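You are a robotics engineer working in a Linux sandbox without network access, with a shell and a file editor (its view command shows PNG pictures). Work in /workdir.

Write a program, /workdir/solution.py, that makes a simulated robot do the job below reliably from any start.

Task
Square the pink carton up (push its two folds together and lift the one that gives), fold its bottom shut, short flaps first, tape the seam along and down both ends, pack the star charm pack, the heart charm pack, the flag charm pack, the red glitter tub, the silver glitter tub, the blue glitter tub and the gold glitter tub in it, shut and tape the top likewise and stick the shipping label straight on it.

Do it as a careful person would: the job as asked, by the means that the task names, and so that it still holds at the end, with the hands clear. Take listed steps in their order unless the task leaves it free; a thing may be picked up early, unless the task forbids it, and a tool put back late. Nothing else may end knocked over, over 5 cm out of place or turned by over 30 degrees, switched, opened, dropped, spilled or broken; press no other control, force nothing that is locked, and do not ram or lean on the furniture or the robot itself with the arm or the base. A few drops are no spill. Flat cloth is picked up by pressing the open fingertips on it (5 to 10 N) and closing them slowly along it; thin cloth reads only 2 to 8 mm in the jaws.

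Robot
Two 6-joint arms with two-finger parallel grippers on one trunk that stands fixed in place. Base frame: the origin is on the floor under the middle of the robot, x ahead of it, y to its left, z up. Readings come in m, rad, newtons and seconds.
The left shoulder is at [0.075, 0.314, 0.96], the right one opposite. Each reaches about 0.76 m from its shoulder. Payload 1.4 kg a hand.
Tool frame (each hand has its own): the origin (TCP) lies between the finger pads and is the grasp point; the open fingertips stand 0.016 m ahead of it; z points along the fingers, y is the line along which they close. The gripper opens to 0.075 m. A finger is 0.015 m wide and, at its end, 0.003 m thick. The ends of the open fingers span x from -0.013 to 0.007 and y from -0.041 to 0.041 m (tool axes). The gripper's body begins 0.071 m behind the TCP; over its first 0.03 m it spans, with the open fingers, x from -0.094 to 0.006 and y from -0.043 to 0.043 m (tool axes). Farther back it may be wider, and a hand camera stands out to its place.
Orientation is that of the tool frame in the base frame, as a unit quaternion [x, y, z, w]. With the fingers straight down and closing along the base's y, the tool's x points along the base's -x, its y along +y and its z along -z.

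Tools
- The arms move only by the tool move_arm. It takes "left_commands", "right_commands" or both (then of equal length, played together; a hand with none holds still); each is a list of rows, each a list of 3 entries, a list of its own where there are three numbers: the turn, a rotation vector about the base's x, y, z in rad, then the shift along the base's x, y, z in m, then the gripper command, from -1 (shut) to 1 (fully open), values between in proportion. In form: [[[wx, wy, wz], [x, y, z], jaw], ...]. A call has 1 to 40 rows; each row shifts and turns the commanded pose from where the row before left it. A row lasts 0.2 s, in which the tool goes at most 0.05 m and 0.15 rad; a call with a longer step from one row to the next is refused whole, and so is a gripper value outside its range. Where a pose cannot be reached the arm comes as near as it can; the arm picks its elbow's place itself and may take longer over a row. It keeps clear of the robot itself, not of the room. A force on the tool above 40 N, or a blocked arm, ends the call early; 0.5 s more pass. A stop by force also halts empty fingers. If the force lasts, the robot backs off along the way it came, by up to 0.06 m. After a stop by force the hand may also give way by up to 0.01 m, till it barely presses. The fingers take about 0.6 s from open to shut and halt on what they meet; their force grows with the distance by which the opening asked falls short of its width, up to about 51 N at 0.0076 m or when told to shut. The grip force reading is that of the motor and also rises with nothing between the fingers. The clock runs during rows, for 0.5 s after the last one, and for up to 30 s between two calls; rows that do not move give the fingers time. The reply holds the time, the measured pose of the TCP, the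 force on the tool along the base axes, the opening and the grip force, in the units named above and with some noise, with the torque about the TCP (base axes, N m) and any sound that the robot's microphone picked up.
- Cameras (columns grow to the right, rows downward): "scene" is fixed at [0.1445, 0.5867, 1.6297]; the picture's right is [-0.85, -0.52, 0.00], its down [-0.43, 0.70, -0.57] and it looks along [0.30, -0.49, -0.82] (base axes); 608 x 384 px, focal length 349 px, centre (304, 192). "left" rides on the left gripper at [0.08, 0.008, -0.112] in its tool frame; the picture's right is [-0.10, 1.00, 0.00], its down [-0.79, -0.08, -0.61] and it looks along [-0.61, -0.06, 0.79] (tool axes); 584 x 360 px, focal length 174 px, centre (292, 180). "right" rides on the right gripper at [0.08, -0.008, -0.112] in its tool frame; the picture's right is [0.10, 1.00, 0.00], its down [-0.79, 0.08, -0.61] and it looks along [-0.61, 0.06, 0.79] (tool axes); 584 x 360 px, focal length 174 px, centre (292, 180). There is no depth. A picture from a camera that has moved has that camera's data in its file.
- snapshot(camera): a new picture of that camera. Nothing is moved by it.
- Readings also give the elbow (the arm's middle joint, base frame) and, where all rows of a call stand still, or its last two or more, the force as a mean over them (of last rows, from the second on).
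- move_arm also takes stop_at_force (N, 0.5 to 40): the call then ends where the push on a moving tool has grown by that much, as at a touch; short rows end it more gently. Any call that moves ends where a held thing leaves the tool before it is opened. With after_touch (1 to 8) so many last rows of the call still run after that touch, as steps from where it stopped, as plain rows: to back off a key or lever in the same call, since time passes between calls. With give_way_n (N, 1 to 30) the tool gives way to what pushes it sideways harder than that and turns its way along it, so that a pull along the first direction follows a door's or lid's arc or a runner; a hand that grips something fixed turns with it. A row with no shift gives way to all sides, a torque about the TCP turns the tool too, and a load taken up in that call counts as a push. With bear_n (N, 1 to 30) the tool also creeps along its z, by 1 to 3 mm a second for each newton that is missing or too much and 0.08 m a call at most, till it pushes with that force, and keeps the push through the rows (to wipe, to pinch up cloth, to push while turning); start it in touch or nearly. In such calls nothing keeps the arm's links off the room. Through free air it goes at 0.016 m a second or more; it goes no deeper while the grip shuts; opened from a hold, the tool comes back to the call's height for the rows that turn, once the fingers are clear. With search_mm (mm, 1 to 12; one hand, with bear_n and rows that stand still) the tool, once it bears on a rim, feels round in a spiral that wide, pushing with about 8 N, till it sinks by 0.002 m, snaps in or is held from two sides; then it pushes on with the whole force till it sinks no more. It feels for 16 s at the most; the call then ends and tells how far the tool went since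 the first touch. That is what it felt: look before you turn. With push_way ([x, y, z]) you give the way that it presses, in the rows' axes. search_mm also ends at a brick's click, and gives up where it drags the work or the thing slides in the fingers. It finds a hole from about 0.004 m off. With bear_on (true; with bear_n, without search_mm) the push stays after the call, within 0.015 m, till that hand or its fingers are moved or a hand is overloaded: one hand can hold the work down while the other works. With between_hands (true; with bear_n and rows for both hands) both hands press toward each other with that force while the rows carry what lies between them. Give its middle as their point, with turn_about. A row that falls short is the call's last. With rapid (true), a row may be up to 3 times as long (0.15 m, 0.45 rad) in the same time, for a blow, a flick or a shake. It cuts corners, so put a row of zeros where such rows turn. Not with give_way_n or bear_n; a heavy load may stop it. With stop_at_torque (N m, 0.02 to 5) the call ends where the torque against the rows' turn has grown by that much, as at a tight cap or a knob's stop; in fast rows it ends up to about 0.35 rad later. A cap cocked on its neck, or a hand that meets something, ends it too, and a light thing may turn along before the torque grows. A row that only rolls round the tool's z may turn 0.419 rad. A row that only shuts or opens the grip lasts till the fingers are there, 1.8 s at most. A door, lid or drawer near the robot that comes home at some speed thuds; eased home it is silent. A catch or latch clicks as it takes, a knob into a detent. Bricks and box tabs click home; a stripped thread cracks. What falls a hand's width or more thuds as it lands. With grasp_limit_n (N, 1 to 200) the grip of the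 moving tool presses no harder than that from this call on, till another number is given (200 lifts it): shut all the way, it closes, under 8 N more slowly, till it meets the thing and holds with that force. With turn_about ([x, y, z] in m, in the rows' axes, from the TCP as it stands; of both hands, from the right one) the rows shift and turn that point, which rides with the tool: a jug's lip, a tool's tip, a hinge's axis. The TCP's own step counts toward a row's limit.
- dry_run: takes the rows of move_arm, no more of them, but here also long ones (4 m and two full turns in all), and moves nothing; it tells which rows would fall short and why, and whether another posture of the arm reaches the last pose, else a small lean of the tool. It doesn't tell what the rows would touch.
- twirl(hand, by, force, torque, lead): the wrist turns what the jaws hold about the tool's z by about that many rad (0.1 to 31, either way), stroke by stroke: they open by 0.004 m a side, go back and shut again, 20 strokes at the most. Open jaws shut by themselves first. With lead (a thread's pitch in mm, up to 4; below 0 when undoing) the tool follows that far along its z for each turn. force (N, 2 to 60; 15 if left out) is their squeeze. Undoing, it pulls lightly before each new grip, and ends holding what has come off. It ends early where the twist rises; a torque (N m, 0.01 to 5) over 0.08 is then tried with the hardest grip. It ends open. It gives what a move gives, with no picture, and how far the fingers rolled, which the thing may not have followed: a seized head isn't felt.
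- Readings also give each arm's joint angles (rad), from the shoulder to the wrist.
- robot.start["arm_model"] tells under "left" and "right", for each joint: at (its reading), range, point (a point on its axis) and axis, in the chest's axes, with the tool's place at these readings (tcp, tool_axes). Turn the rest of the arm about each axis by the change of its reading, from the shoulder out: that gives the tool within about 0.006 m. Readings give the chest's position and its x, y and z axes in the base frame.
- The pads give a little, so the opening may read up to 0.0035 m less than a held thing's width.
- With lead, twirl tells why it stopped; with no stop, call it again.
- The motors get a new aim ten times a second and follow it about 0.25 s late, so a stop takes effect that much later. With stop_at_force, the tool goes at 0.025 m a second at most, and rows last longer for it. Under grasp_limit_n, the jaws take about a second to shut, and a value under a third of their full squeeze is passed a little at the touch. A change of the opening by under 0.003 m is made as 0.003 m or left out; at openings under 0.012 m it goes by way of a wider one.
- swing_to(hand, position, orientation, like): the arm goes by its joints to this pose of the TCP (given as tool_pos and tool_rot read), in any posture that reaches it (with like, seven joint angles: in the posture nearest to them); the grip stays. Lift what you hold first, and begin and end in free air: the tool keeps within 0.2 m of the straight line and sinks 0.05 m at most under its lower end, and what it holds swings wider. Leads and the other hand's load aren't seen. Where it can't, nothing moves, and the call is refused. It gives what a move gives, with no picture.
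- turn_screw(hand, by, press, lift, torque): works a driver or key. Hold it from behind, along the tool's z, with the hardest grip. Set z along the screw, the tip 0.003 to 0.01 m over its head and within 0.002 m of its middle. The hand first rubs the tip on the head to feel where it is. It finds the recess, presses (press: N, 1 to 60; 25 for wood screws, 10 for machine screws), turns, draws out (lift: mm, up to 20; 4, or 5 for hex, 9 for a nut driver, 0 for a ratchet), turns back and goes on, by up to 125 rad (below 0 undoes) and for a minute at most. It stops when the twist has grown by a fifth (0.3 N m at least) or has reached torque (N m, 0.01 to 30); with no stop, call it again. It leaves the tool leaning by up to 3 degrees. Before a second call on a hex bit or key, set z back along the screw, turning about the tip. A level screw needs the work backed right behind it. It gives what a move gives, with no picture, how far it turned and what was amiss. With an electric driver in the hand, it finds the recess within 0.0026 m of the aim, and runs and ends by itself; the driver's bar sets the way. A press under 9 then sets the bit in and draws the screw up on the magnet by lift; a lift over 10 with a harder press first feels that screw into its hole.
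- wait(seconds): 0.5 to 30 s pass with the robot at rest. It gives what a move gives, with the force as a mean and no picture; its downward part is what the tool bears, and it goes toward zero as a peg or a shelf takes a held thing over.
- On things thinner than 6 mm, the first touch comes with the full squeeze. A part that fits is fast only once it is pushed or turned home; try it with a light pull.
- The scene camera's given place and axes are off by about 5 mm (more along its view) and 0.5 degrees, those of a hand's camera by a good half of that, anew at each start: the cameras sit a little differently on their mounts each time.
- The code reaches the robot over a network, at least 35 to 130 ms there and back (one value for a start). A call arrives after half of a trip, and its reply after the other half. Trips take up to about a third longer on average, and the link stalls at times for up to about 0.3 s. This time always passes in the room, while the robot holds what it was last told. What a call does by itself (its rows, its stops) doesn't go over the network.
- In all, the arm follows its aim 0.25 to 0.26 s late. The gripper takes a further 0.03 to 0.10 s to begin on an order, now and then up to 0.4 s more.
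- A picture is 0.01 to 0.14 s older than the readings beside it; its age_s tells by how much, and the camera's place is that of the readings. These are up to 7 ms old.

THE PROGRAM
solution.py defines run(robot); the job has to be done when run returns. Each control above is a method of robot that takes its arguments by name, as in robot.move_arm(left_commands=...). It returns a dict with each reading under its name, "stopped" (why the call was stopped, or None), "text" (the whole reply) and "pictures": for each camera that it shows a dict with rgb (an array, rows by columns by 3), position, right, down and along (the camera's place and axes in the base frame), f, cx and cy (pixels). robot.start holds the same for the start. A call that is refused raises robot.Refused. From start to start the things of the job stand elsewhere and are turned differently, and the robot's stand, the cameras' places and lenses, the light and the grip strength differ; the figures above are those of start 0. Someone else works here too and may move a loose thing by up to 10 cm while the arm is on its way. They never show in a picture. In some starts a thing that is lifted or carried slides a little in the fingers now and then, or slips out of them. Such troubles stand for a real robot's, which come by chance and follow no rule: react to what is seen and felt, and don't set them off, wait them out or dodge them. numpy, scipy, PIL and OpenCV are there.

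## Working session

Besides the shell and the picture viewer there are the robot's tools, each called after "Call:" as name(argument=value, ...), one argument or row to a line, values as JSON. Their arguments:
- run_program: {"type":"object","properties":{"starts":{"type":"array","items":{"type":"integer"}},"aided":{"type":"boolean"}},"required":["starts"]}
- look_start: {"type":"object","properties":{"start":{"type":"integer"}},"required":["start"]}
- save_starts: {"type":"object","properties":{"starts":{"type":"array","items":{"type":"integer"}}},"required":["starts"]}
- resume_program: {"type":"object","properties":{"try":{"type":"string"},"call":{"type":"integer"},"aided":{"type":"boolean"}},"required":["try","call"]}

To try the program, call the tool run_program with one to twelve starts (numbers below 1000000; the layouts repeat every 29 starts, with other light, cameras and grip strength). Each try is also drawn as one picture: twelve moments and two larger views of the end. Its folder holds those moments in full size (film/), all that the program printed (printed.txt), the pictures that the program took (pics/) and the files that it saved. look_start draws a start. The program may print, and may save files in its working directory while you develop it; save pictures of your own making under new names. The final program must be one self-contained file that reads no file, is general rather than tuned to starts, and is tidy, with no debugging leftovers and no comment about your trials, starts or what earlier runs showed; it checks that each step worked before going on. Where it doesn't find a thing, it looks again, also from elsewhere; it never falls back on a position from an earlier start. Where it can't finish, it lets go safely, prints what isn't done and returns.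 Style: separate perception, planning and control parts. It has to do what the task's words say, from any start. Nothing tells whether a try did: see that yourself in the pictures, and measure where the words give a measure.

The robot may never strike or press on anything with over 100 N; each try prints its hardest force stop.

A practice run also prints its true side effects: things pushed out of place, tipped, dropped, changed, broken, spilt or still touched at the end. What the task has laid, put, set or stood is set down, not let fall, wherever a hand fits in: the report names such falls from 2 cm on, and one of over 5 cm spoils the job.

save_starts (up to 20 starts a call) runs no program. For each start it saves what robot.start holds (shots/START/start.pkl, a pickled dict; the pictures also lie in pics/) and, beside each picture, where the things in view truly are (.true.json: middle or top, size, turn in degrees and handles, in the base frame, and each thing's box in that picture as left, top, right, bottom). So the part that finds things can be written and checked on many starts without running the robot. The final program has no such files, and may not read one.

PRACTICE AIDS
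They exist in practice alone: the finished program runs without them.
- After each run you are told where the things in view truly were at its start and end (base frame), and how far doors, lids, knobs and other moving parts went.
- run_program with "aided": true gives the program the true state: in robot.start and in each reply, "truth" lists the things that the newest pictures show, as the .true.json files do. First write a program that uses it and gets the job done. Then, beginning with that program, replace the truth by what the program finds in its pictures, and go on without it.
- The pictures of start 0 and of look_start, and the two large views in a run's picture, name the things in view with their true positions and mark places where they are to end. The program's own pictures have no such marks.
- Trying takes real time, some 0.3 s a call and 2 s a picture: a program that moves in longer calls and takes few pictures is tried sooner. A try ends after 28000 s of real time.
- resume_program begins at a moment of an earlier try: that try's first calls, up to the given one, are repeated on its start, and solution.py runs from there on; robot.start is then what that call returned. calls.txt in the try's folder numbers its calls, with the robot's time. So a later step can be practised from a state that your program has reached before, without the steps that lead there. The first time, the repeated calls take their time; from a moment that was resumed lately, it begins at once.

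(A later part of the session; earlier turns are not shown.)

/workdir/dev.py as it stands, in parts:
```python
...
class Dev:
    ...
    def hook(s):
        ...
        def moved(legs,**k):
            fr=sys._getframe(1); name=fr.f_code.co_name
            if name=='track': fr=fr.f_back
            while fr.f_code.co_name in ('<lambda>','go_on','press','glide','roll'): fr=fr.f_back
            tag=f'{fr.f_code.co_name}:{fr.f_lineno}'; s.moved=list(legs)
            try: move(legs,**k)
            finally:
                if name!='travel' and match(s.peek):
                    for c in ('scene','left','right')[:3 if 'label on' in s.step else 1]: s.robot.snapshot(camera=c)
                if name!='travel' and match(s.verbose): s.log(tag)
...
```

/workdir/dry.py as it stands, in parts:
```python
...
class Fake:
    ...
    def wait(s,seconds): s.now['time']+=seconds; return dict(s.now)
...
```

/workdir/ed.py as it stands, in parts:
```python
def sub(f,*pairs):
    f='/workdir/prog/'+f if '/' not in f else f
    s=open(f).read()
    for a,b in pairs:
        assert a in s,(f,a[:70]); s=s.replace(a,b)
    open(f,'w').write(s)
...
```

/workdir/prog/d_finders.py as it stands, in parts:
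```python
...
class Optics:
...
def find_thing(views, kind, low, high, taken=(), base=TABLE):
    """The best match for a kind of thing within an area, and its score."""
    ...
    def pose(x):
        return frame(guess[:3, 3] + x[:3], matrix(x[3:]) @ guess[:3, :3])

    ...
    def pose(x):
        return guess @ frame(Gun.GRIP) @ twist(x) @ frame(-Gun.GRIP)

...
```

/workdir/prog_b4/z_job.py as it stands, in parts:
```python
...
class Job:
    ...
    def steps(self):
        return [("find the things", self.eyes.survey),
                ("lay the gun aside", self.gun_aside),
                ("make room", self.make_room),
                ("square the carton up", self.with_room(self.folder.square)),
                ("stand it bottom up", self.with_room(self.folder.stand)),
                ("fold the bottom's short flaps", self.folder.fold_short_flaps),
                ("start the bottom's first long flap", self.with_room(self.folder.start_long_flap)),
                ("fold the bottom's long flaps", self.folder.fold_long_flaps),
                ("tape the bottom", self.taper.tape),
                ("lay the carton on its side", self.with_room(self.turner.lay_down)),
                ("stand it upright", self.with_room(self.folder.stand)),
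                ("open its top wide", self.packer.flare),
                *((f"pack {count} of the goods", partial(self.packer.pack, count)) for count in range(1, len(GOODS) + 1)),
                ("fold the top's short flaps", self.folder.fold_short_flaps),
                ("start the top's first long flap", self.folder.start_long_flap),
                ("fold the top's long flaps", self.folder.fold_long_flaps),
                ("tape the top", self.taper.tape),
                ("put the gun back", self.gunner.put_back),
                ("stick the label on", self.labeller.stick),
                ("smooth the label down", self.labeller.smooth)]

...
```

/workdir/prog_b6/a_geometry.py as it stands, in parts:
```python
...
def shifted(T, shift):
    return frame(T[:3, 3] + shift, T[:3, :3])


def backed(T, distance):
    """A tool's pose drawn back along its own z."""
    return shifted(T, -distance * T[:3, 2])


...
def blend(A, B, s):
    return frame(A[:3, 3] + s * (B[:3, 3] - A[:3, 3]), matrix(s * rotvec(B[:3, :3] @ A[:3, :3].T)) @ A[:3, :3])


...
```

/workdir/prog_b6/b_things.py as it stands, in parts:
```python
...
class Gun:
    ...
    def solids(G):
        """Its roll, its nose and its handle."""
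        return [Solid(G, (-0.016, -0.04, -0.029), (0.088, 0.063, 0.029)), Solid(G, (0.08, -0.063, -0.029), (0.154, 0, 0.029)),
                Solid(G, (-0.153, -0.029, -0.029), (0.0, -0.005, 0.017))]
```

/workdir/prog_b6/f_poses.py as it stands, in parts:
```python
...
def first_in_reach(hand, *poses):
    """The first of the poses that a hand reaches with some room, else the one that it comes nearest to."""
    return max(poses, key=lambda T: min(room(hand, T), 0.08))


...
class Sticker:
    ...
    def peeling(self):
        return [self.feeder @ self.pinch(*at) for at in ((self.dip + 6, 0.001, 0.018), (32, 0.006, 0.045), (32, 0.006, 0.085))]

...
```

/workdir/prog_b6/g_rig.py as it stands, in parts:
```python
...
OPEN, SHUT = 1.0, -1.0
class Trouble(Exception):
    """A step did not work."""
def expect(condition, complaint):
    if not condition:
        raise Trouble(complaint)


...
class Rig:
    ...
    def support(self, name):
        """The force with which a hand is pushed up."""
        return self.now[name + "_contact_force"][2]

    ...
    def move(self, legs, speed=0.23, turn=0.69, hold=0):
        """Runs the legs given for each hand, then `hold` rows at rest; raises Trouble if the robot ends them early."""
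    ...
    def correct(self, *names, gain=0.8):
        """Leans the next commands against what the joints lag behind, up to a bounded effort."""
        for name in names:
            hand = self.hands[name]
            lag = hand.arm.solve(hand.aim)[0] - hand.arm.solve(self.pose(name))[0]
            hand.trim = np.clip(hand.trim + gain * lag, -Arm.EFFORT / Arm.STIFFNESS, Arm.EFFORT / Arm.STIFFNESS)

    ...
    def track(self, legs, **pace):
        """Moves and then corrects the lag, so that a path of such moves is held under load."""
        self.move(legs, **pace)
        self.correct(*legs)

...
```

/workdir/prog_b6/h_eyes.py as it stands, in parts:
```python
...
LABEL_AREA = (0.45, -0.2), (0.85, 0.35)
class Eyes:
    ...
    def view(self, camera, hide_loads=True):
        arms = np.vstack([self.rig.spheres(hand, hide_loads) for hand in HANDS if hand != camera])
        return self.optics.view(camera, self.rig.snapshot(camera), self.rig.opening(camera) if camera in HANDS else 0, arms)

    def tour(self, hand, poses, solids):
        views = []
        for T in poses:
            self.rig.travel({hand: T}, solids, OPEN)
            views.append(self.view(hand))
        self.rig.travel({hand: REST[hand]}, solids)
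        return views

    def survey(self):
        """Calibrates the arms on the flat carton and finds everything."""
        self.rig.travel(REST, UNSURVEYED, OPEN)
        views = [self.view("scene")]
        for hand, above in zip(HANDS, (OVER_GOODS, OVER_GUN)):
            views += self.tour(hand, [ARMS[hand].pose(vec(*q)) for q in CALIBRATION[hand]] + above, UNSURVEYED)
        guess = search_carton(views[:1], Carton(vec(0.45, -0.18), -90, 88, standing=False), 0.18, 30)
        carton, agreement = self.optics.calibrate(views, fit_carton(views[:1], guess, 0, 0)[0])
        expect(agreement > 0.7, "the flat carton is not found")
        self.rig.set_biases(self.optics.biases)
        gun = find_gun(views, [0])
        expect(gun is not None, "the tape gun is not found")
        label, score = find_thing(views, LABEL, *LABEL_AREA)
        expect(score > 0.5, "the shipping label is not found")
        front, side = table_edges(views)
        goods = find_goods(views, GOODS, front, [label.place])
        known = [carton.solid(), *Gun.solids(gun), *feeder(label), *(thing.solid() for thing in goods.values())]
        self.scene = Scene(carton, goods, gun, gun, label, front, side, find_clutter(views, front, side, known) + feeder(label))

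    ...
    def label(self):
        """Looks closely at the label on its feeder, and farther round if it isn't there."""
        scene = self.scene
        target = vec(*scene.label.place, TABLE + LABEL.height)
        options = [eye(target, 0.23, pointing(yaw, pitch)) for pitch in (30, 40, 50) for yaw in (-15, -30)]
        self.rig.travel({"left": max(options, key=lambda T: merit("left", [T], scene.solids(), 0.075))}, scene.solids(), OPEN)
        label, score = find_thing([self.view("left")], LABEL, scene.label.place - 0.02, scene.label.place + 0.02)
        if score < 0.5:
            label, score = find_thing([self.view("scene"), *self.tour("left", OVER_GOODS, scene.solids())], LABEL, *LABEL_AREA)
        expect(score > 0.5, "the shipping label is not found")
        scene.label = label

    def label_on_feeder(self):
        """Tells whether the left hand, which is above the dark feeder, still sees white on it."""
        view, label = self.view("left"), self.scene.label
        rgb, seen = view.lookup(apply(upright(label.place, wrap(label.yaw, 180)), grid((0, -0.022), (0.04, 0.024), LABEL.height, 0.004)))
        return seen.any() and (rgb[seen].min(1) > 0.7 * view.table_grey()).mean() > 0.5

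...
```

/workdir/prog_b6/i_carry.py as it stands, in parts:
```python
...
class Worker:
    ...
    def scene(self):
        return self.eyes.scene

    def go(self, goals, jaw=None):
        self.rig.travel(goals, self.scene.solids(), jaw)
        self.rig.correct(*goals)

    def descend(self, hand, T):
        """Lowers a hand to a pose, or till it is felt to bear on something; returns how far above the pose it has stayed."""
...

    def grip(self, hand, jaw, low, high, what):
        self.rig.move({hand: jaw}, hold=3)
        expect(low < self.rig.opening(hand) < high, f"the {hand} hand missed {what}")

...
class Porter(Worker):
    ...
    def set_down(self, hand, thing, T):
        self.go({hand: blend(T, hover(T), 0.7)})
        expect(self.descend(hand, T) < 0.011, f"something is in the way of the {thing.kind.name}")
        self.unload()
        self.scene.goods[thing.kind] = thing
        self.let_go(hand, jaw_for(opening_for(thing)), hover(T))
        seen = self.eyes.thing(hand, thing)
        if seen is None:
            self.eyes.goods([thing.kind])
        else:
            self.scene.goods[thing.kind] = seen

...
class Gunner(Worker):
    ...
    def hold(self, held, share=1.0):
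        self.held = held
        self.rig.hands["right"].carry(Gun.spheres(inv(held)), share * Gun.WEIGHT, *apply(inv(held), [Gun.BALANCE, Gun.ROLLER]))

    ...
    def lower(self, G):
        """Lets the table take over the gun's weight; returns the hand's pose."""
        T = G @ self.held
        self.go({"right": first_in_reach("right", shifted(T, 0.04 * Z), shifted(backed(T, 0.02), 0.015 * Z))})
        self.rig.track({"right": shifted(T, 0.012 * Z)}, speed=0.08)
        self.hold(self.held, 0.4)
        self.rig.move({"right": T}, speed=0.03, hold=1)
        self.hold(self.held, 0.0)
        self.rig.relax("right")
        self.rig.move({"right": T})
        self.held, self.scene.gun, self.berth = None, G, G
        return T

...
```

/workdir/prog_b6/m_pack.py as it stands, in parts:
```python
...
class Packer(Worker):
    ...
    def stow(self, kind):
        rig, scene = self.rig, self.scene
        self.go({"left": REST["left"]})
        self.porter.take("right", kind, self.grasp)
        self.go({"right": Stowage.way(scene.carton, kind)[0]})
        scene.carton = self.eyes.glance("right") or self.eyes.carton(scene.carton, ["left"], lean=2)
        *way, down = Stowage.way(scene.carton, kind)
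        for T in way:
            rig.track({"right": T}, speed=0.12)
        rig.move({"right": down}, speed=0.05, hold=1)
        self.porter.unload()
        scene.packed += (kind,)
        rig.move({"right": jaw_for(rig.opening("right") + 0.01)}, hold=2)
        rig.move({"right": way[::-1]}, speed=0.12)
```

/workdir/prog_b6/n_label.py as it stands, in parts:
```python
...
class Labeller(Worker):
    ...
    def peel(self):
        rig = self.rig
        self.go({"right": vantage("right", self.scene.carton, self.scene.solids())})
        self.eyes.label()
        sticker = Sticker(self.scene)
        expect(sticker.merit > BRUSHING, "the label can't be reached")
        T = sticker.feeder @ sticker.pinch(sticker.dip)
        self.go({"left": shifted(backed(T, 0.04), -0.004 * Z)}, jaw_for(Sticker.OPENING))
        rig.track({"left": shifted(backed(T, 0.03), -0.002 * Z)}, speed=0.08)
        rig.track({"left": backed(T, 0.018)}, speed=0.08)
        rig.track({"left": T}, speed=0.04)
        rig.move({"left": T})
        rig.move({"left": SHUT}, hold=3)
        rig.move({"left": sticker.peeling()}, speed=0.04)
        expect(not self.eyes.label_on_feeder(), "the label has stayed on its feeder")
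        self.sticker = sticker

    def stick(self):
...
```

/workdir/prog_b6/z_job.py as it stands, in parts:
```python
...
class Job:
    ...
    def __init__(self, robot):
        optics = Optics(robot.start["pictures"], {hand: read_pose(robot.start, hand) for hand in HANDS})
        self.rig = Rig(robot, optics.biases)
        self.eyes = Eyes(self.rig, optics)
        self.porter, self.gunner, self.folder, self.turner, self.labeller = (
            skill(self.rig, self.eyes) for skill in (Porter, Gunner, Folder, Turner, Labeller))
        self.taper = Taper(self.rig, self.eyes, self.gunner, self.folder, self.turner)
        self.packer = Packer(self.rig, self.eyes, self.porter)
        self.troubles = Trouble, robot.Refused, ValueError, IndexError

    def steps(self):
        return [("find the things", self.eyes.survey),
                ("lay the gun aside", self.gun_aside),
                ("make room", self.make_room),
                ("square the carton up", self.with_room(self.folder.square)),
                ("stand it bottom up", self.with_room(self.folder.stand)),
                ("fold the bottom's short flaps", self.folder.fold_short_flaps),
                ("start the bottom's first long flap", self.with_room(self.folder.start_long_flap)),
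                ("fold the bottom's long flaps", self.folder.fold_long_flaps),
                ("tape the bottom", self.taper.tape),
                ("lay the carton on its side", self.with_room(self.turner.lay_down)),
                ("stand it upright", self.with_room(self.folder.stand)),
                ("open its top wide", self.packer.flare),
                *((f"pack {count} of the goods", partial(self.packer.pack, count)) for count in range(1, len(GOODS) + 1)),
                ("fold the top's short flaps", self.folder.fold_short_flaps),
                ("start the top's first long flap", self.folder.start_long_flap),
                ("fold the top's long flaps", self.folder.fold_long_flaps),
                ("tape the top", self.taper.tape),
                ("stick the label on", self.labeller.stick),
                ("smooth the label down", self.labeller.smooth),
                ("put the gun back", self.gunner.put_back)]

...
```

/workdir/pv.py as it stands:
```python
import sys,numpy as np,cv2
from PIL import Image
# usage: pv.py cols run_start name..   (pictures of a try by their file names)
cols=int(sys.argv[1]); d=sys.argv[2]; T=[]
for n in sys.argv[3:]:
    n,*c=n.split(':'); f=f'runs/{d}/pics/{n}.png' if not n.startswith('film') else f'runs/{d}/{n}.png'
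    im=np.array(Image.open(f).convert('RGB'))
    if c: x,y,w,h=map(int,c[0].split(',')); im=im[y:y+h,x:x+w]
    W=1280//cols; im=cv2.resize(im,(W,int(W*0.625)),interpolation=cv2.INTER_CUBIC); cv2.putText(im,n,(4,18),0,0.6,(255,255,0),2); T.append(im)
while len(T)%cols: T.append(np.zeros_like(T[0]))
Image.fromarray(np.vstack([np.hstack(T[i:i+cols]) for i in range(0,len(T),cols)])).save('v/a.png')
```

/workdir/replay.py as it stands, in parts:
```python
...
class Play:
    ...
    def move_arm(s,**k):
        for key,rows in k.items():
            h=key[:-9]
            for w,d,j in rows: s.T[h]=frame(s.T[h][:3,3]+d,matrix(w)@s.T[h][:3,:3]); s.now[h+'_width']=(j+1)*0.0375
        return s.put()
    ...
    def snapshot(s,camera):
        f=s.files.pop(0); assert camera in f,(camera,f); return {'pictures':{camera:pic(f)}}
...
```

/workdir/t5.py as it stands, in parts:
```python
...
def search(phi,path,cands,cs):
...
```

Call:
resume_program(
  try="065_start77",
  call=739,
  aided=true,
)

```text
start 77: the program ran to its end; ended at 1089 s after 4 calls; force stops 0; side effects: none; picture: runs/069_start77/film.png
truly, at the start (base frame, m): star charm pack middle [0.531, -0.045, 0.753], turned 22.0 degrees; pink carton inside top [0.477, -0.225, 0.818], turned -83.0 degrees; heart charm pack middle [0.522, 0.032, 0.753], turned 82.0 degrees; flag charm pack middle [0.6, 0.128, 0.753], turned 34.0 degrees; red glitter tub middle [0.361, -0.125, 0.758], turned 173.0 degrees; silver glitter tub middle [0.445, -0.056, 0.758], turned 117.0 degrees; blue glitter tub middle [0.426, 0.108, 0.758], turned -66.0 degrees; gold glitter tub middle [0.41, 0.025, 0.758], turned -115.0 degrees; shipping label middle [0.685, 0.062, 0.815], turned -101.0 degrees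; pink carton left bottom flap middle [0.433, -0.195, 0.748], turned to 0.0 degrees (shut 90.0, open 0.0); pink carton front bottom flap middle [0.433, -0.231, 0.742], turned to 0.0 degrees (shut 90.0, open 0.0); pink carton left wall middle [0.518, -0.185, 0.748], turned to 2.0 degrees (shut 90.0, open 0.0); ball of twine middle [0.5, 0.25, 0.775], turned 40.0 degrees; pink carton back bottom flap middle [0.451, -0.379, 0.751], turned to 0.0 degrees (shut 90.0, open 0.0); pink carton left top flap middle [0.602, -0.176, 0.748], turned to 0.0 degrees (shut 90.0, open 0.0); pink carton front top flap middle [0.61, -0.21, 0.742], turned to 0.0 degrees (shut 90.0, open 0.0)
truly, at the end (base frame, m): pink carton middle [0.553, -0.096, 0.792], turned -41.0 degrees; shipping label middle [0.685, 0.062, 0.815], turned -101.0 degrees; label feeder middle [0.722, 0.054, 0.777], turned -101.0 degrees; ball of twine middle [0.71, 0.22, 0.775], turned 0.0 degrees; pink carton back top flap middle [0.478, -0.184, 0.843], turned to 90.2 degrees (shut 90.0, open 0.0); ball of twine middle [0.5, 0.25, 0.775], turned 40.0 degrees; pink carton back wall middle [0.453, -0.213, 0.792], turned to 90.3 degrees (shut 90.0, open 0.0); pink carton right top flap middle [0.559, -0.203, 0.839], turned to 90.0 degrees (shut 90.0, open 0.0); pink carton front top flap middle [0.528, -0.125, 0.843], turned to 90.3 degrees (shut 90.0, open 0.0); pink carton left top flap middle [0.447, -0.106, 0.839], turned to 90.0 degrees (shut 90.0, open 0.0); pink carton left wall middle [0.418, -0.082, 0.792], turned to 89.7 degrees (shut 90.0, open 0.0); pink carton right wall middle [0.588, -0.228, 0.792], turned to 89.7 degrees (shut 90.0, open 0.0); carton leaflet middle [0.764, -0.33, 0.887], turned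 -90.0 degrees
truly, parts that move: pink carton left bottom flap turns from 90 (shut) to 0 (open) degrees: 0 at the start, 0 to 128.7 on the way, 89.7 at the end; pink carton front bottom flap turns from 90 (shut) to 0 (open) degrees: 0 at the start, -7.3 to 90.3 on the way, 90 at the end; pink carton left wall turns from 90 (shut) to 0 (open) degrees: 2 at the start, 2 to 135.1 on the way, 89.7 at the end; pink carton back bottom flap turns from 90 (shut) to 0 (open) degrees: 0 at the start, -38.9 to 90.3 on the way, 90 at the end; pink carton left top flap turns from 90 (shut) to 0 (open) degrees: 0 at the start, -64.8 to 124 on the way, 90 at the end; pink carton front top flap turns from 90 (shut) to 0 (open) degrees: 0 at the start, -0.2 to 90.3 on the way, 90.3 at the end; pink carton back wall turns from 90 (shut) to 0 (open) degrees: 178 at the start, 45 to 178 on the way, 90.3 at the end; pink carton back top flap turns from 90 (shut) to 0 (open) degrees: 0 at the start, -41.4 to 90.3 on the way, 90.2 at the end
start 1087.7 {'left_tool_pos': [0.6337, 0.0782, 0.8204], 'left_tool_rot': [0.707, 0.479, 0.228, 0.469], 'left_contact_force': [-4.8, 2.0, 2.7], 'left_ft_torque': [0.03, -0.03, -0.01], 'left_width': 0.0455, 'left_joint angles': [0.414, 0.913, 0.0, 1.726, -0.592, 1.471, -1.478], 'right_tool_pos': [0.4244, -0.2803, 1.0091], 'right_tool_rot': [-0.48, 0.818, 0.141, 0.284], 'right_contact_force': [1.9, -0.8, 1.2], 'right_ft_torque': [0.03, 0.01, 0.05], 'right_width': 0.0598, 'right_joint angles': [-0.101, 0.122, 0.0, 1.627, 1.061, 1.005, -1.065]} None
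scene [{'name': 'shipping label', 'centre': [0.685, 0.062, 0.815], 'size': [0.06, 0.09, 0.0], 'yaw': -101.0, 'tilt': 0, 'foot_top_z': [0.814, 0.816]}, {'name': 'label feeder', 'centre': [0.722, 0.054, 0.777], 'size': [0.12, 0.118, 0.075], 'yaw': -101.0, 'tilt': 0, 'foot_top_z': [0.74, 0.815]}]
right [{'name': 'shipping label', 'centre': [0.685, 0.062, 0.815], 'size': [0.06, 0.09, 0.0], 'yaw': -101.0, 'tilt': 0, 'foot_top_z': [0.814, 0.816]}, {'name': 'label feeder', 'centre': [0.722, 0.054, 0.777], 'size': [0.12, 0.118, 0.075], 'yaw': -101.0, 'tilt': 0, 'foot_top_z': [0.74, 0.815]}]
left [{'name': 'shipping label', 'centre': [0.685, 0.062, 0.815], 'size': [0.06, 0.09, 0.0], 'yaw': -101.0, 'tilt': 0, 'foot_top_z': [0.814, 0.816]}, {'name': 'label feeder', 'centre': [0.722, 0.054, 0.777], 'size': [0.12, 0.118, 0.075], 'yaw': -101.0, 'tilt': 0, 'foot_top_z': [0.74, 0.815]}]
wait 1089.3 {'left_tool_pos': [0.6338, 0.0777, 0.8198], 'left_tool_rot': [0.707, 0.478, 0.227, 0.469], 'left_contact_force': [-3.8, 2.2, 2.6], 'left_ft_torque': [-0.02, 0.01, -0.02], 'left_width': 0.0455, 'left_joint angles': [0.414, 0.915, 0.0, 1.724, -0.592, 1.471, -1.478], 'right_tool_pos': [0.4244, -0.2803, 1.0091], 'right_tool_rot': [-0.48, 0.818, 0.141, 0.284], 'right_contact_force': [1.9, -0.9, 0.5], 'right_ft_torque': [0.02, 0.05, 0.05], 'right_width': 0.0598, 'right_joint angles': [-0.101, 0.12, 0.0, 1.627, 1.061, 1.005, -1.065]} None
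```

```bash
cd /workdir; python3 - <<'E'
from PIL import Image
import glob
g=lambda c:Image.open(sorted(glob.glob(f'/workdir/runs/069_start77/pics/*{c}.png'))[-1])
im=Image.new('RGB',(1500,900)); im.paste(g('left').crop((170,60,414,300)).resize((732,720),Image.LANCZOS),(0,0)); im.paste(g('scene').crop((230,40,400,170)).resize((680,520),Image.LANCZOS),(760,0)); im.paste(g('right'),(760,530)); im.save('/workdir/v/a.png')
E
cat > solution.py <<'E'
def show(tag,r):
    print(tag,r['time'],{k[5:]:r[k] for k in r if k.startswith('left_') and k.endswith(('tool_pos','contact_force','width','ft_torque','finger_force'))},r.get('stopped'),r.get('heard'))
def run(robot):
    Z=[0,0,0]
    for w in (0.03,0.018,0.012,0.0):
        r=robot.move_arm(left_commands=[[Z,Z,w/0.0375-1]]*4); show(w,r)
        if r['stopped']: break
    r=robot.snapshot(camera='left'); print([t for t in r['truth'] if 'label' in t['name']])
    robot.snapshot(camera='scene')
    show('wait',robot.wait(seconds=0.5))
E
```

```text
(no output)
```

View /workdir/v/a.png

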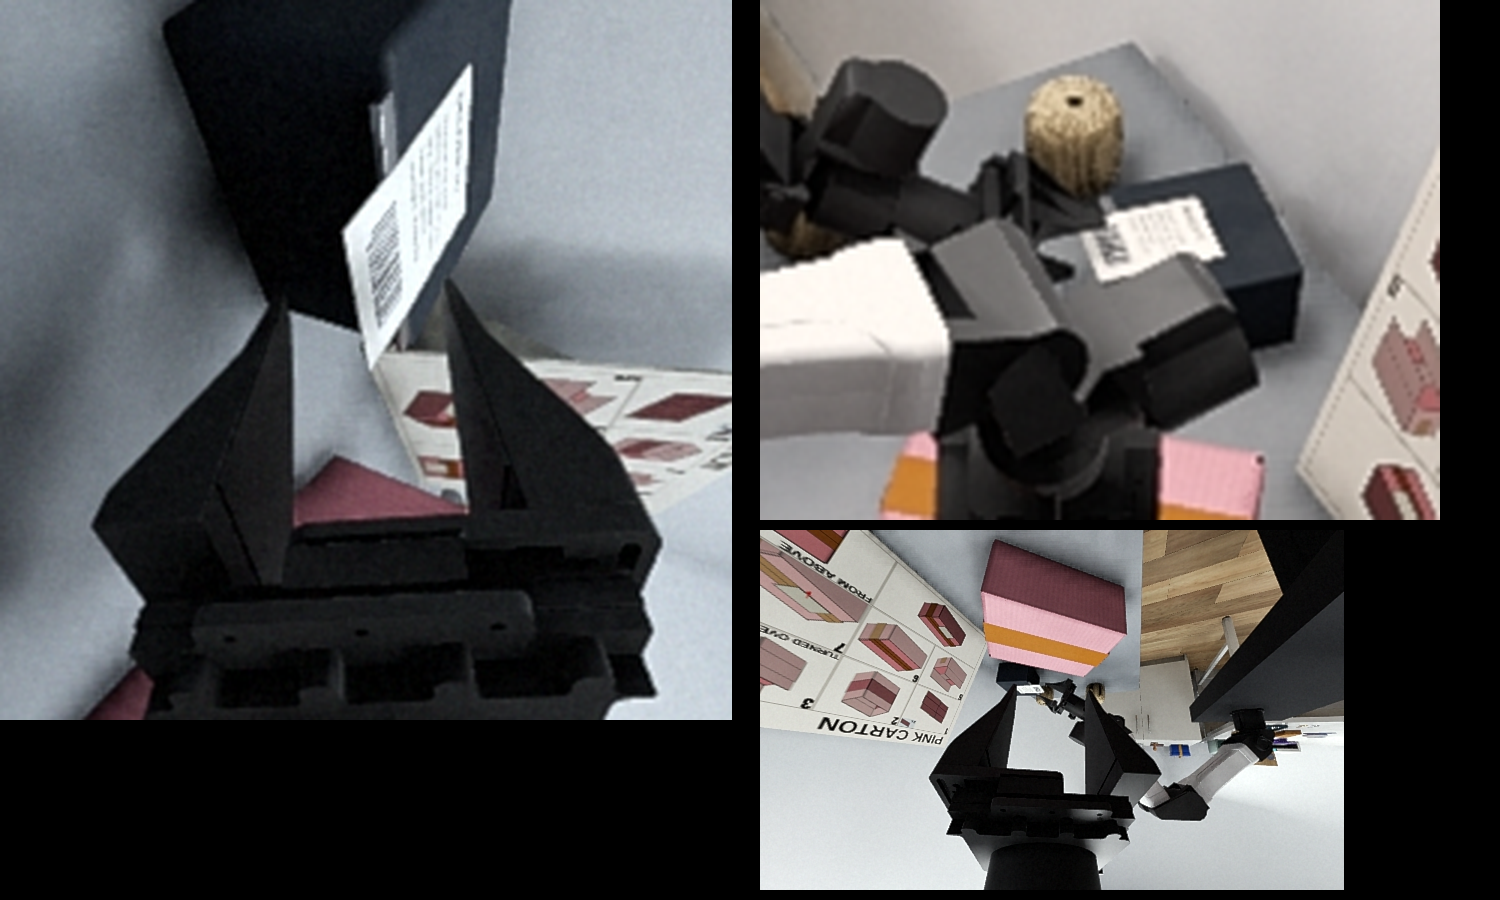

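Call:
resume_program(
  try="065_start77",
  call=739,
  aided=true,
)

```text
start 77: the program ran to its end; ended at 1095 s after 7 calls; force stops 1, the hardest at 40 N; side effects: parcel label is still touched; picture: runs/070_start77/film.png
truly, at the start (base frame, m): star charm pack middle [0.531, -0.045, 0.753], turned 22.0 degrees; pink carton inside top [0.477, -0.225, 0.818], turned -83.0 degrees; heart charm pack middle [0.522, 0.032, 0.753], turned 82.0 degrees; flag charm pack middle [0.6, 0.128, 0.753], turned 34.0 degrees; red glitter tub middle [0.361, -0.125, 0.758], turned 173.0 degrees; silver glitter tub middle [0.445, -0.056, 0.758], turned 117.0 degrees; blue glitter tub middle [0.426, 0.108, 0.758], turned -66.0 degrees; gold glitter tub middle [0.41, 0.025, 0.758], turned -115.0 degrees; shipping label middle [0.685, 0.062, 0.815], turned -101.0 degrees; pink carton left bottom flap middle [0.433, -0.195, 0.748], turned to 0.0 degrees (shut 90.0, open 0.0); pink carton front bottom flap middle [0.433, -0.231, 0.742], turned to 0.0 degrees (shut 90.0, open 0.0); pink carton left wall middle [0.518, -0.185, 0.748], turned to 2.0 degrees (shut 90.0, open 0.0); ball of twine middle [0.5, 0.25, 0.775], turned 40.0 degrees; pink carton back bottom flap middle [0.451, -0.379, 0.751], turned to 0.0 degrees (shut 90.0, open 0.0); pink carton left top flap middle [0.602, -0.176, 0.748], turned to 0.0 degrees (shut 90.0, open 0.0); pink carton front top flap middle [0.61, -0.21, 0.742], turned to 0.0 degrees (shut 90.0, open 0.0)
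truly, at the end (base frame, m): pink carton middle [0.553, -0.096, 0.792], turned -41.0 degrees; shipping label middle [0.689, 0.06, 0.821], turned -102.0 degrees; label feeder middle [0.722, 0.054, 0.777], turned -101.0 degrees; ball of twine middle [0.71, 0.22, 0.775], turned 0.0 degrees; pink carton back top flap middle [0.478, -0.184, 0.843], turned to 90.2 degrees (shut 90.0, open 0.0); pink carton back wall middle [0.453, -0.213, 0.792], turned to 90.3 degrees (shut 90.0, open 0.0); pink carton right top flap middle [0.559, -0.203, 0.839], turned to 90.0 degrees (shut 90.0, open 0.0); ball of twine middle [0.5, 0.25, 0.775], turned 40.0 degrees; pink carton front top flap middle [0.528, -0.125, 0.843], turned to 90.3 degrees (shut 90.0, open 0.0); pink carton left top flap middle [0.447, -0.106, 0.839], turned to 90.0 degrees (shut 90.0, open 0.0); pink carton left wall middle [0.418, -0.082, 0.792], turned to 89.7 degrees (shut 90.0, open 0.0); pink carton right wall middle [0.588, -0.228, 0.792], turned to 89.7 degrees (shut 90.0, open 0.0); carton leaflet middle [0.764, -0.33, 0.887], turned -90.0 degrees
truly, parts that move: pink carton left bottom flap turns from 90 (shut) to 0 (open) degrees: 0 at the start, 0 to 0 on the way, 0 at the end; pink carton front bottom flap turns from 90 (shut) to 0 (open) degrees: 0 at the start, 0 to 0 on the way, 0 at the end; pink carton left wall turns from 90 (shut) to 0 (open) degrees: 2 at the start, 2 to 89.7 on the way, 89.7 at the end; pink carton back bottom flap turns from 90 (shut) to 0 (open) degrees: 0 at the start, 0 to 0 on the way, 0 at the end; pink carton left top flap turns from 90 (shut) to 0 (open) degrees: 0 at the start, 0 to 90 on the way, 90 at the end; pink carton front top flap turns from 90 (shut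) to 0 (open) degrees: 0 at the start, 0 to 90.3 on the way, 90.3 at the end; pink carton back top flap turns from 90 (shut) to 0 (open) degrees: 90.2 at the start, 90.2 to 90.2 on the way, 90.2 at the end; pink carton back wall turns from 90 (shut) to 0 (open) degrees: 90.3 at the start, 90.3 to 90.3 on the way, 90.3 at the end
0.03 1089.4 {'tool_pos': [0.635, 0.0777, 0.8214], 'contact_force': [-4.5, 1.7, 1.7], 'ft_torque': [-0.02, -0.07, -0.01], 'width': 0.0295, 'finger_force': 0.1} None None
0.018 1090.8 {'tool_pos': [0.6344, 0.077, 0.8211], 'contact_force': [-2.1, 1.9, 1.0], 'ft_torque': [-0.03, -0.05, -0.02], 'width': 0.0176, 'finger_force': 0.0} None None
0.012 1092.4 {'tool_pos': [0.6346, 0.0773, 0.821], 'contact_force': [-1.9, 1.4, 0.9], 'ft_torque': [0.01, 0.0, -0.03], 'width': 0.0114, 'finger_force': 0.1} None None
0.0 1093.4 {'tool_pos': [0.6387, 0.0767, 0.8305], 'contact_force': [-2.1, 1.0, 1.8], 'ft_torque': [-0.03, 0.01, -0.04], 'width': 0.0, 'finger_force': 53.9} stopped in row 1 (left hand): the force on the tool passed its limit at 40 N (the readings are from after the stop); the commanded pose is now the measured one None
[{'name': 'shipping label', 'centre': [0.689, 0.06, 0.821], 'size': [0.06, 0.09, 0.0], 'yaw': -102.0, 'tilt': 0, 'foot_top_z': [0.815, 0.828]}, {'name': 'label feeder', 'centre': [0.722, 0.054, 0.777], 'size': [0.12, 0.118, 0.075], 'yaw': -101.0, 'tilt': 0, 'foot_top_z': [0.74, 0.815]}]
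wait 1094.8 {'tool_pos': [0.6387, 0.0767, 0.8306], 'contact_force': [-2.7, 0.8, 1.7], 'ft_torque': [0.0, 0.03, 0.01], 'width': 0.0, 'finger_force': 53.8} None None
```

```bash
cd /workdir; sed -n '/^class Stowage/,/^class Sticker/p' prog/f_poses.py; cat runs/065_start66/printed.txt runs/065_start78/printed.txt runs/065_start72/printed.txt runs/065_start67/printed.txt runs/065_start80/printed.txt runs/065_start85/printed.txt | cut -c1-200; grep -h " stow:" runs/064_*/printed.txt | python3 -c "
import sys,re,collections,numpy as np
D=collections.defaultdict(list)
for l in sys.stdin:
    m=re.search(r'stow:(\d+) .\((.*?)\) e\((.*?)\) F\((.*?)\)',l)
    if m: D[m[1]].append([int(m[3].split(',')[2]),int(m[4].split(',')[2])])
for k,v in D.items(): v=np.array(v); print(k,len(v),'lag',np.percentile(v[:,0],[0,5,50,95,100]),'F',np.percentile(v[:,1],[0,5,50,95,100]))
"; grep -h "shipping label" runs/064_*/printed.txt | grep -o "\[.*\] (.*) s[0-9.]*" | head -40 | tr '\n' ';'
```

```text
class Stowage:
    """How the goods lie in the carton, in one layer, and how the right hand gets them there between the walls.

    A slot is (x, y, yaw, the hand's lean along the carton, its lean across it), in the carton's frame.
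    """

    SLOTS = dict(zip(GOODS, [(-0.067, 0.034, -10, 22, 14), (0.068, 0.031, 12, 18, 14), (0.001, 0.033, 12, 5, 14),
                             (-0.083, -0.023, 0, 22, 0), (0.083, -0.023, 0, 22, 0), (-0.034, -0.022, 0, 15, 0),
                             (0.034, -0.021, 0, 8, 2)]))
    FLOOR = 2 * BOARD

    @staticmethod
    def grip(kind):
        return 0.025 if kind.symmetry else 0.029

    @classmethod
    def way(cls, carton, kind):
        """Poses from above the flaps down to where the thing is let go."""
        x, y, yaw, lean, roll = cls.SLOTS[kind]
        stations = ((0.8 * x, 0, 0.19), 14), ((0.85 * x, 0.3 * y, 0.09), max(roll, 5)), ((x, 0.9 * y, 0.045), roll), ((x, y, 0.006), roll)
        floor = upright(carton.place, carton.yaw, TABLE + cls.FLOOR + cls.grip(kind))
        return [floor @ frame(p, rot(Z, yaw) @ rot(X, across) @ pointing(180 * (x > 0), -lean)) for p, across in stations]


class Sticker:
Trying again to pack 1 of the goods: the right hand missed the star charm pack.
Trying again to pack 3 of the goods: the arm was stopped: stopped in row 2 (right hand): the force on the tool passed its limit at 40 N (the readings are from after the stop); the commanded pose is no
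Trying again to tape the top: the arm was stopped: stopped in row 26 (right hand): the force on the tool passed its limit at 40 N (the readings are from after the stop); the commanded pose is now the 
Trying again to smooth the label down: the arm was stopped: stopped in row 3 (left hand): the force on the tool passed its limit at 40 N (the readings are from after the stop); the commanded pose is n
Trying again to pack 2 of the goods: the star charm pack can't be reached.
Trying again to pack 4 of the goods: the arm was stopped: stopped in row 11 (left hand): the held thing left the tool; the commanded pose is now the measured one.
Trying again to pack 4 of the goods: the arm was stopped: stopped in row 6 (left hand): the held thing left the tool; the commanded pose is now the measured one.
Trying again to pack 4 of the goods: the right hand missed the red glitter tub.
Trying again to pack 1 of the goods: the arm was stopped: stopped in row 14 (left hand): the held thing left the tool; the commanded pose is now the measured one.
Trying again to put the gun back: the arm was stopped: stopped in row 19 (right hand): the held thing left the tool; the commanded pose is now the measured one.
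Trying again to put the gun back: the arm was stopped: stopped in row 5 (right hand): the held thing left the tool; the commanded pose is now the measured one.
Trying again to pack 2 of the goods: the right hand missed the heart charm pack.
64 231 lag [-5. -2.  0.  3.  8.] F [-3. -2.  1.  2.  3.]
65 77 lag [-3. -1.  0.  4.  5.] F [1. 1. 2. 3. 7.]
68 77 lag [-4.  -2.   0.   3.2  4. ] F [0.  0.8 2.  3.  4. ]
69 77 lag [-9. -8. -4. -1.  0.] F [-3. -3. -2.  0.  1.]
[0, 0, 0] (569,72) s0.98;[170] (568,70) s0.98;[174, 175, 176] (471,-111) s0.89;[0, 0, 0] (585,12) s0.97;[155] (583,11) s0.98;[159, 160, 161] (470,-122) s0.85;[0, 0, 0] (679,136) s0.99;[165] (675,138) s0.98;[169, 170, 171] (526,-125) s0.80;[0, 0, 0] (669,119) s0.99;[159] (669,118) s0.99;[163, 164, 165] (527,-114) s0.68;[0, 0, 0] (624,13) s0.95;[196] (624,10) s0.96;[200, 201, 202] (475,-117) s0.86;[0, 0, 0] (683,59) s0.98;[167] (681,60) s0.98;[171, 172, 173] (527,-127) s0.82;[0, 0, 0] (678,75) s0.98;[163] (678,74) s0.99;[167, 168, 169] (530,-123) s0.68;[0, 0, 0] (636,136) s0.99;[138] (635,136) s0.98;[142, 143, 144] (484,-111) s0.86;[0, 0, 0] (714,42) s0.96;[0, 0, 0] (674,1) s0.96;[148] (672,1) s0.99;[152, 153, 154] (529,-128) s0.76;[0, 0, 0] (716,23) s0.95;[154] (715,23) s0.98;[158, 159, 160] (527,-119) s0.79;[0, 0, 0] (608,-29) s0.97;[146] (609,-31) s0.99;[150, 151, 152] (468,-117) s0.77;
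```

```bash
cd /workdir; python3 - <<'E'
from ed import *
sub('prog/i_carry.py',
('''    def grip(self, hand, jaw, low, high, what):''','''    def settle(self, hand, poses):
        """Lowers a hand through poses, but no farther once its load, which may have slid in the fingers, bears on something."""
        for T in poses:
            self.rig.move({hand: T}, speed=0.05)
            if self.rig.support(hand) > 8:
                return self.rig.pose(hand)
            self.rig.correct(hand)
        return None

    def grip(self, hand, jaw, low, high, what):'''),
('self.descend(hand, T) < 0.011,','self.descend(hand, T) < 0.02,'),
('''        T = G @ self.held
        self.go({"right": first_in_reach("right", shifted(T, 0.04 * Z), shifted(backed(T, 0.02), 0.015 * Z))})
        self.rig.track({"right": shifted(T, 0.012 * Z)}, speed=0.08)
        self.hold(self.held, 0.4)
        self.rig.move({"right": T}, speed=0.03, hold=1)
''','''        T = G @ self.held
        above = first_in_reach("right", shifted(T, 0.04 * Z), shifted(backed(T, 0.02), 0.015 * Z))
        self.go({"right": above})
        if (early := self.settle("right", [blend(T, above, 0.55), shifted(T, 0.011 * Z)])) is not None:
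            T = early
        self.hold(self.held, 0.4)
        self.rig.move({"right": T}, speed=0.03, hold=1)
'''))
sub('prog/m_pack.py',('''        rig.move({"right": down}, speed=0.05, hold=1)
''','''        if self.settle("right", [blend(way[-1], down, 0.7)]) is None:
            rig.move({"right": down}, speed=0.04, hold=1)
'''))
sub('prog/h_eyes.py',('''        expect(score > 0.5, "the shipping label is not found")
        front''','''        expect(score > 0.7, "the shipping label is not found")
        front'''),
('''        if score < 0.5:
            label, score = find_thing([self.view("scene"), *self.tour("left", OVER_GOODS, scene.solids())], LABEL, *LABEL_AREA)
        expect(score > 0.5,''','''        if score < 0.75:
            label, score = find_thing([self.view("scene"), *self.tour("left", OVER_GOODS, scene.solids())], LABEL, *LABEL_AREA)
        expect(score > 0.75,'''))
sub('prog/n_label.py',('''        rig.move({"left": SHUT}, hold=3)
        rig.move({"left": sticker.peeling()}, speed=0.04)
        expect(not self.eyes.label_on_feeder(), "the label has stayed on its feeder")
        self.sticker = sticker
''','''        with suppress(Trouble):  # The jolt of pinching the taut label may end the move.
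            rig.move({"left": SHUT}, hold=3)
        self.sticker = sticker
        rig.move({"left": [(T, SHUT) for T in sticker.peeling()]}, speed=0.04)
        if self.eyes.label_on_feeder():
            self.sticker = None
            raise Trouble("the label has stayed on its feeder")
'''))
sub('prog/z_job.py',('''                ("stick the label on", self.labeller.stick),
                ("smooth the label down", self.labeller.smooth),
                ("put the gun back", self.gunner.put_back)]''','''                ("put the gun back", self.gunner.put_back),
                ("stick the label on", self.labeller.stick),
                ("smooth the label down", self.labeller.smooth)]'''))
E
grep -h "shipping label \[0, 0, 0\]" runs/06[0-4]_*/printed.txt | grep -o " s[0-9.]*" | sort | head -3 | tr '\n' ' '; awk '{print}' runs/065_start66/calls.txt | wc -l; ls runs/065_start66/pics | grep png | sed 's/.png//' | tail -75 | tr '\n' ' '
```

```text
 s  s  s 974
602_scene 603_left 604_right 606_scene 607_left 608_right 611_left 613_left 625_left 628_right 636_scene 637_right 646_left 658_left 661_left 674_left 677_right 685_scene 686_right 695_right 702_scene 703_right 712_right 719_scene 720_right 729_left 741_left 744_right 751_scene 752_right 774_scene 775_left 776_right 779_scene 780_left 781_right 806_scene 807_left 808_right 826_scene 827_left 828_right 841_scene 843_right 845_right 847_right 850_right 853_right 865_right 871_scene 872_left 873_right 875_scene 876_left 877_right 880_right 881_scene 883_right 885_right 887_right 890_right 904_right 906_right 913_right 915_scene 916_left 958_right 961_right 963_scene 964_left 965_right 968_left 976_left 979_scene 980_right 
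```

```bash
cd /workdir; grep -h "shipping label \[0, 0, 0\]" runs/06[0-4]_*/printed.txt | grep -oE " s[0-9]\.[0-9]+" | sort | head -4 | tr '\n' ' '; python3 pv.py 4 065_start66 826_scene 828_right 841_scene 843_right 845_right 847_right 850_right 853_right 865_right 871_scene 873_right 880_right
```

```text
 s0.94  s0.95  s0.95  s0.95 
```

View /workdir/v/a.png

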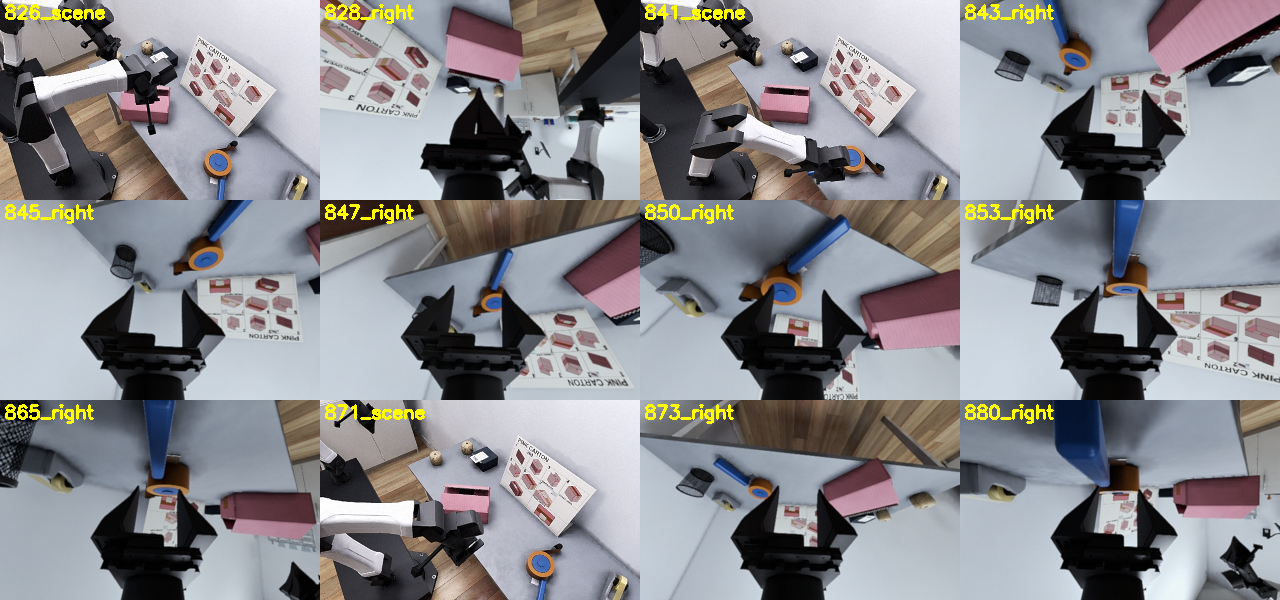

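```bash
cd /workdir; export OMP_NUM_THREADS=1; (python3 replay.py 065_start58 065_start66 | cut -c1-120; python3 dry.py 58 66 72 > /tmp/d1 2>&1) & sleep 22; python3 dry.py 61 77 85 78 > /tmp/d2 2>&1; wait; cat /tmp/d1 /tmp/d2 | cut -c1-220
```

```text
58 [ 0.514 -0.09 ] -95 front 0.286 label [0.619 0.141] 20 [('star', array([0.419, 0.161]), 3), ('hear', array([0.427, 0.
66 [ 0.484 -0.244] -83 front 0.378 label [0.738 0.068] -3 [('star', array([ 0.45 , -0.028]), -9), ('hear', array([0.525,
58
shfrsbg
t=972 cpu=39
   square the carton up: clutter 0.003@touch_down:191/l1
   fold the bottom's short flaps: arms -0.009@fold_short_flaps:140
   fold the bottom's long flaps: arms 0.009@fold_long_flaps:205
   tape the bottom: things -0.007@let_go:50, arms 0.012@lay_strip:136
   fold the top's short flaps: arms -0.008@fold_short_flaps:140
   tape the top: things -0.007@let_go:50, arms 0.011@lay_strip:136
   stick the label on: clutter -0.012@peel:33/l8
66
rshfsbg
t=1035 cpu=76
   fold the bottom's short flaps: arms -0.009@fold_short_flaps:140
   fold the bottom's long flaps: arms 0.012@fold_long_flaps:205
   tape the bottom: things -0.007@let_go:50
   pack 1 of the goods: clutter -0.002@descend:27/l10, things -0.003@descend:31
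   fold the top's short flaps: arms -0.008@fold_short_flaps:140
   tape the top: things -0.007@let_go:50
   stick the label on: clutter -0.011@peel:33/l8
Traceback (most recent call last):
  File "/workdir/dry.py", line 88, in <module>
    try: job.persist(words,step) if FAULT else step()
                                               ~~~~^^
  File "/workdir/prog/z_job.py", line 63, in make_room
    self.porter.make_room(self.keep_out())
    ~~~~~~~~~~~~~~~~~~~~~^^^^^^^^^^^^^^^^^
  File "/workdir/prog/i_carry.py", line 197, in make_room
    thing = scene.goods[kind]
            ~~~~~~~~~~~^^^^^^
KeyError: Kind(name='heart charm pack', height=0.026, half=0.025, shape=<function square at 0x7ff422902980>, zones=((-1, 0.008, 'red'), (0.018, 0.0235, 'cream'), (0.0235, 0.0265, 'edge'), (0.027, 0.032, 'not cream')), sy
61
shfrsbg
t=954 cpu=39
   fold the bottom's short flaps: arms -0.009@fold_short_flaps:140
   fold the bottom's long flaps: arms 0.010@fold_long_flaps:205
   tape the bottom: things -0.007@let_go:50, arms 0.012@lay_strip:136
   lay the carton on its side: clutter 0.003@close:21/l7
   fold the top's short flaps: arms -0.008@fold_short_flaps:140
   tape the top: things -0.007@let_go:50, arms 0.011@lay_strip:136
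   stick the label on: clutter -0.012@peel:33/l8
77
shfrsbg
t=1054 cpu=43
   square the carton up: things -0.004@squeeze:28
   fold the bottom's short flaps: arms -0.009@fold_short_flaps:140
   fold the bottom's long flaps: arms 0.012@fold_long_flaps:205
   tape the bottom: things -0.007@let_go:50
   fold the top's short flaps: arms -0.008@fold_short_flaps:140
   tape the top: things -0.007@let_go:50
   stick the label on: clutter -0.011@peel:33/l8
85
shfrsbg
t=987 cpu=53
   fold the bottom's short flaps: arms -0.009@fold_short_flaps:140
   fold the bottom's long flaps: arms 0.012@fold_long_flaps:205
   tape the bottom: things -0.007@let_go:50
   fold the top's short flaps: arms -0.008@fold_short_flaps:140
   tape the top: things -0.007@let_go:50
   stick the label on: clutter -0.012@peel:33/l8
78
shfrsbg
t=1017 cpu=35
   fold the bottom's short flaps: arms -0.009@fold_short_flaps:140
   fold the bottom's long flaps: arms 0.012@fold_long_flaps:205
   tape the bottom: things -0.007@let_go:50
   pack 2 of the goods: clutter 0.002@descend:31/l17
   fold the top's short flaps: arms -0.008@fold_short_flaps:140
   tape the top: things -0.007@let_go:50
   stick the label on: clutter -0.013@peel:33/l8
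```

```bash
cd /workdir; sed -i 's/self.troubles = Trouble, robot.Refused, ValueError, IndexError/self.troubles = Trouble, robot.Refused, ValueError, LookupError/' prog/z_job.py; cat > stub.py <<'E'
import sys; sys.path.insert(0,'/workdir')
from dev import *
def run(robot): Dev(robot,verbose=('',),limit=1700).run()
E
sed -i "s/while fr.f_code.co_name in ('<lambda>','go_on','press','glide','roll')/while fr.f_code.co_name in ('<lambda>','go_on','press','glide','roll','settle')/" dev.py; cp stub.py solution.py; rm -rf prog_b7; cp -r prog prog_b7
```

```text
(no output)
```

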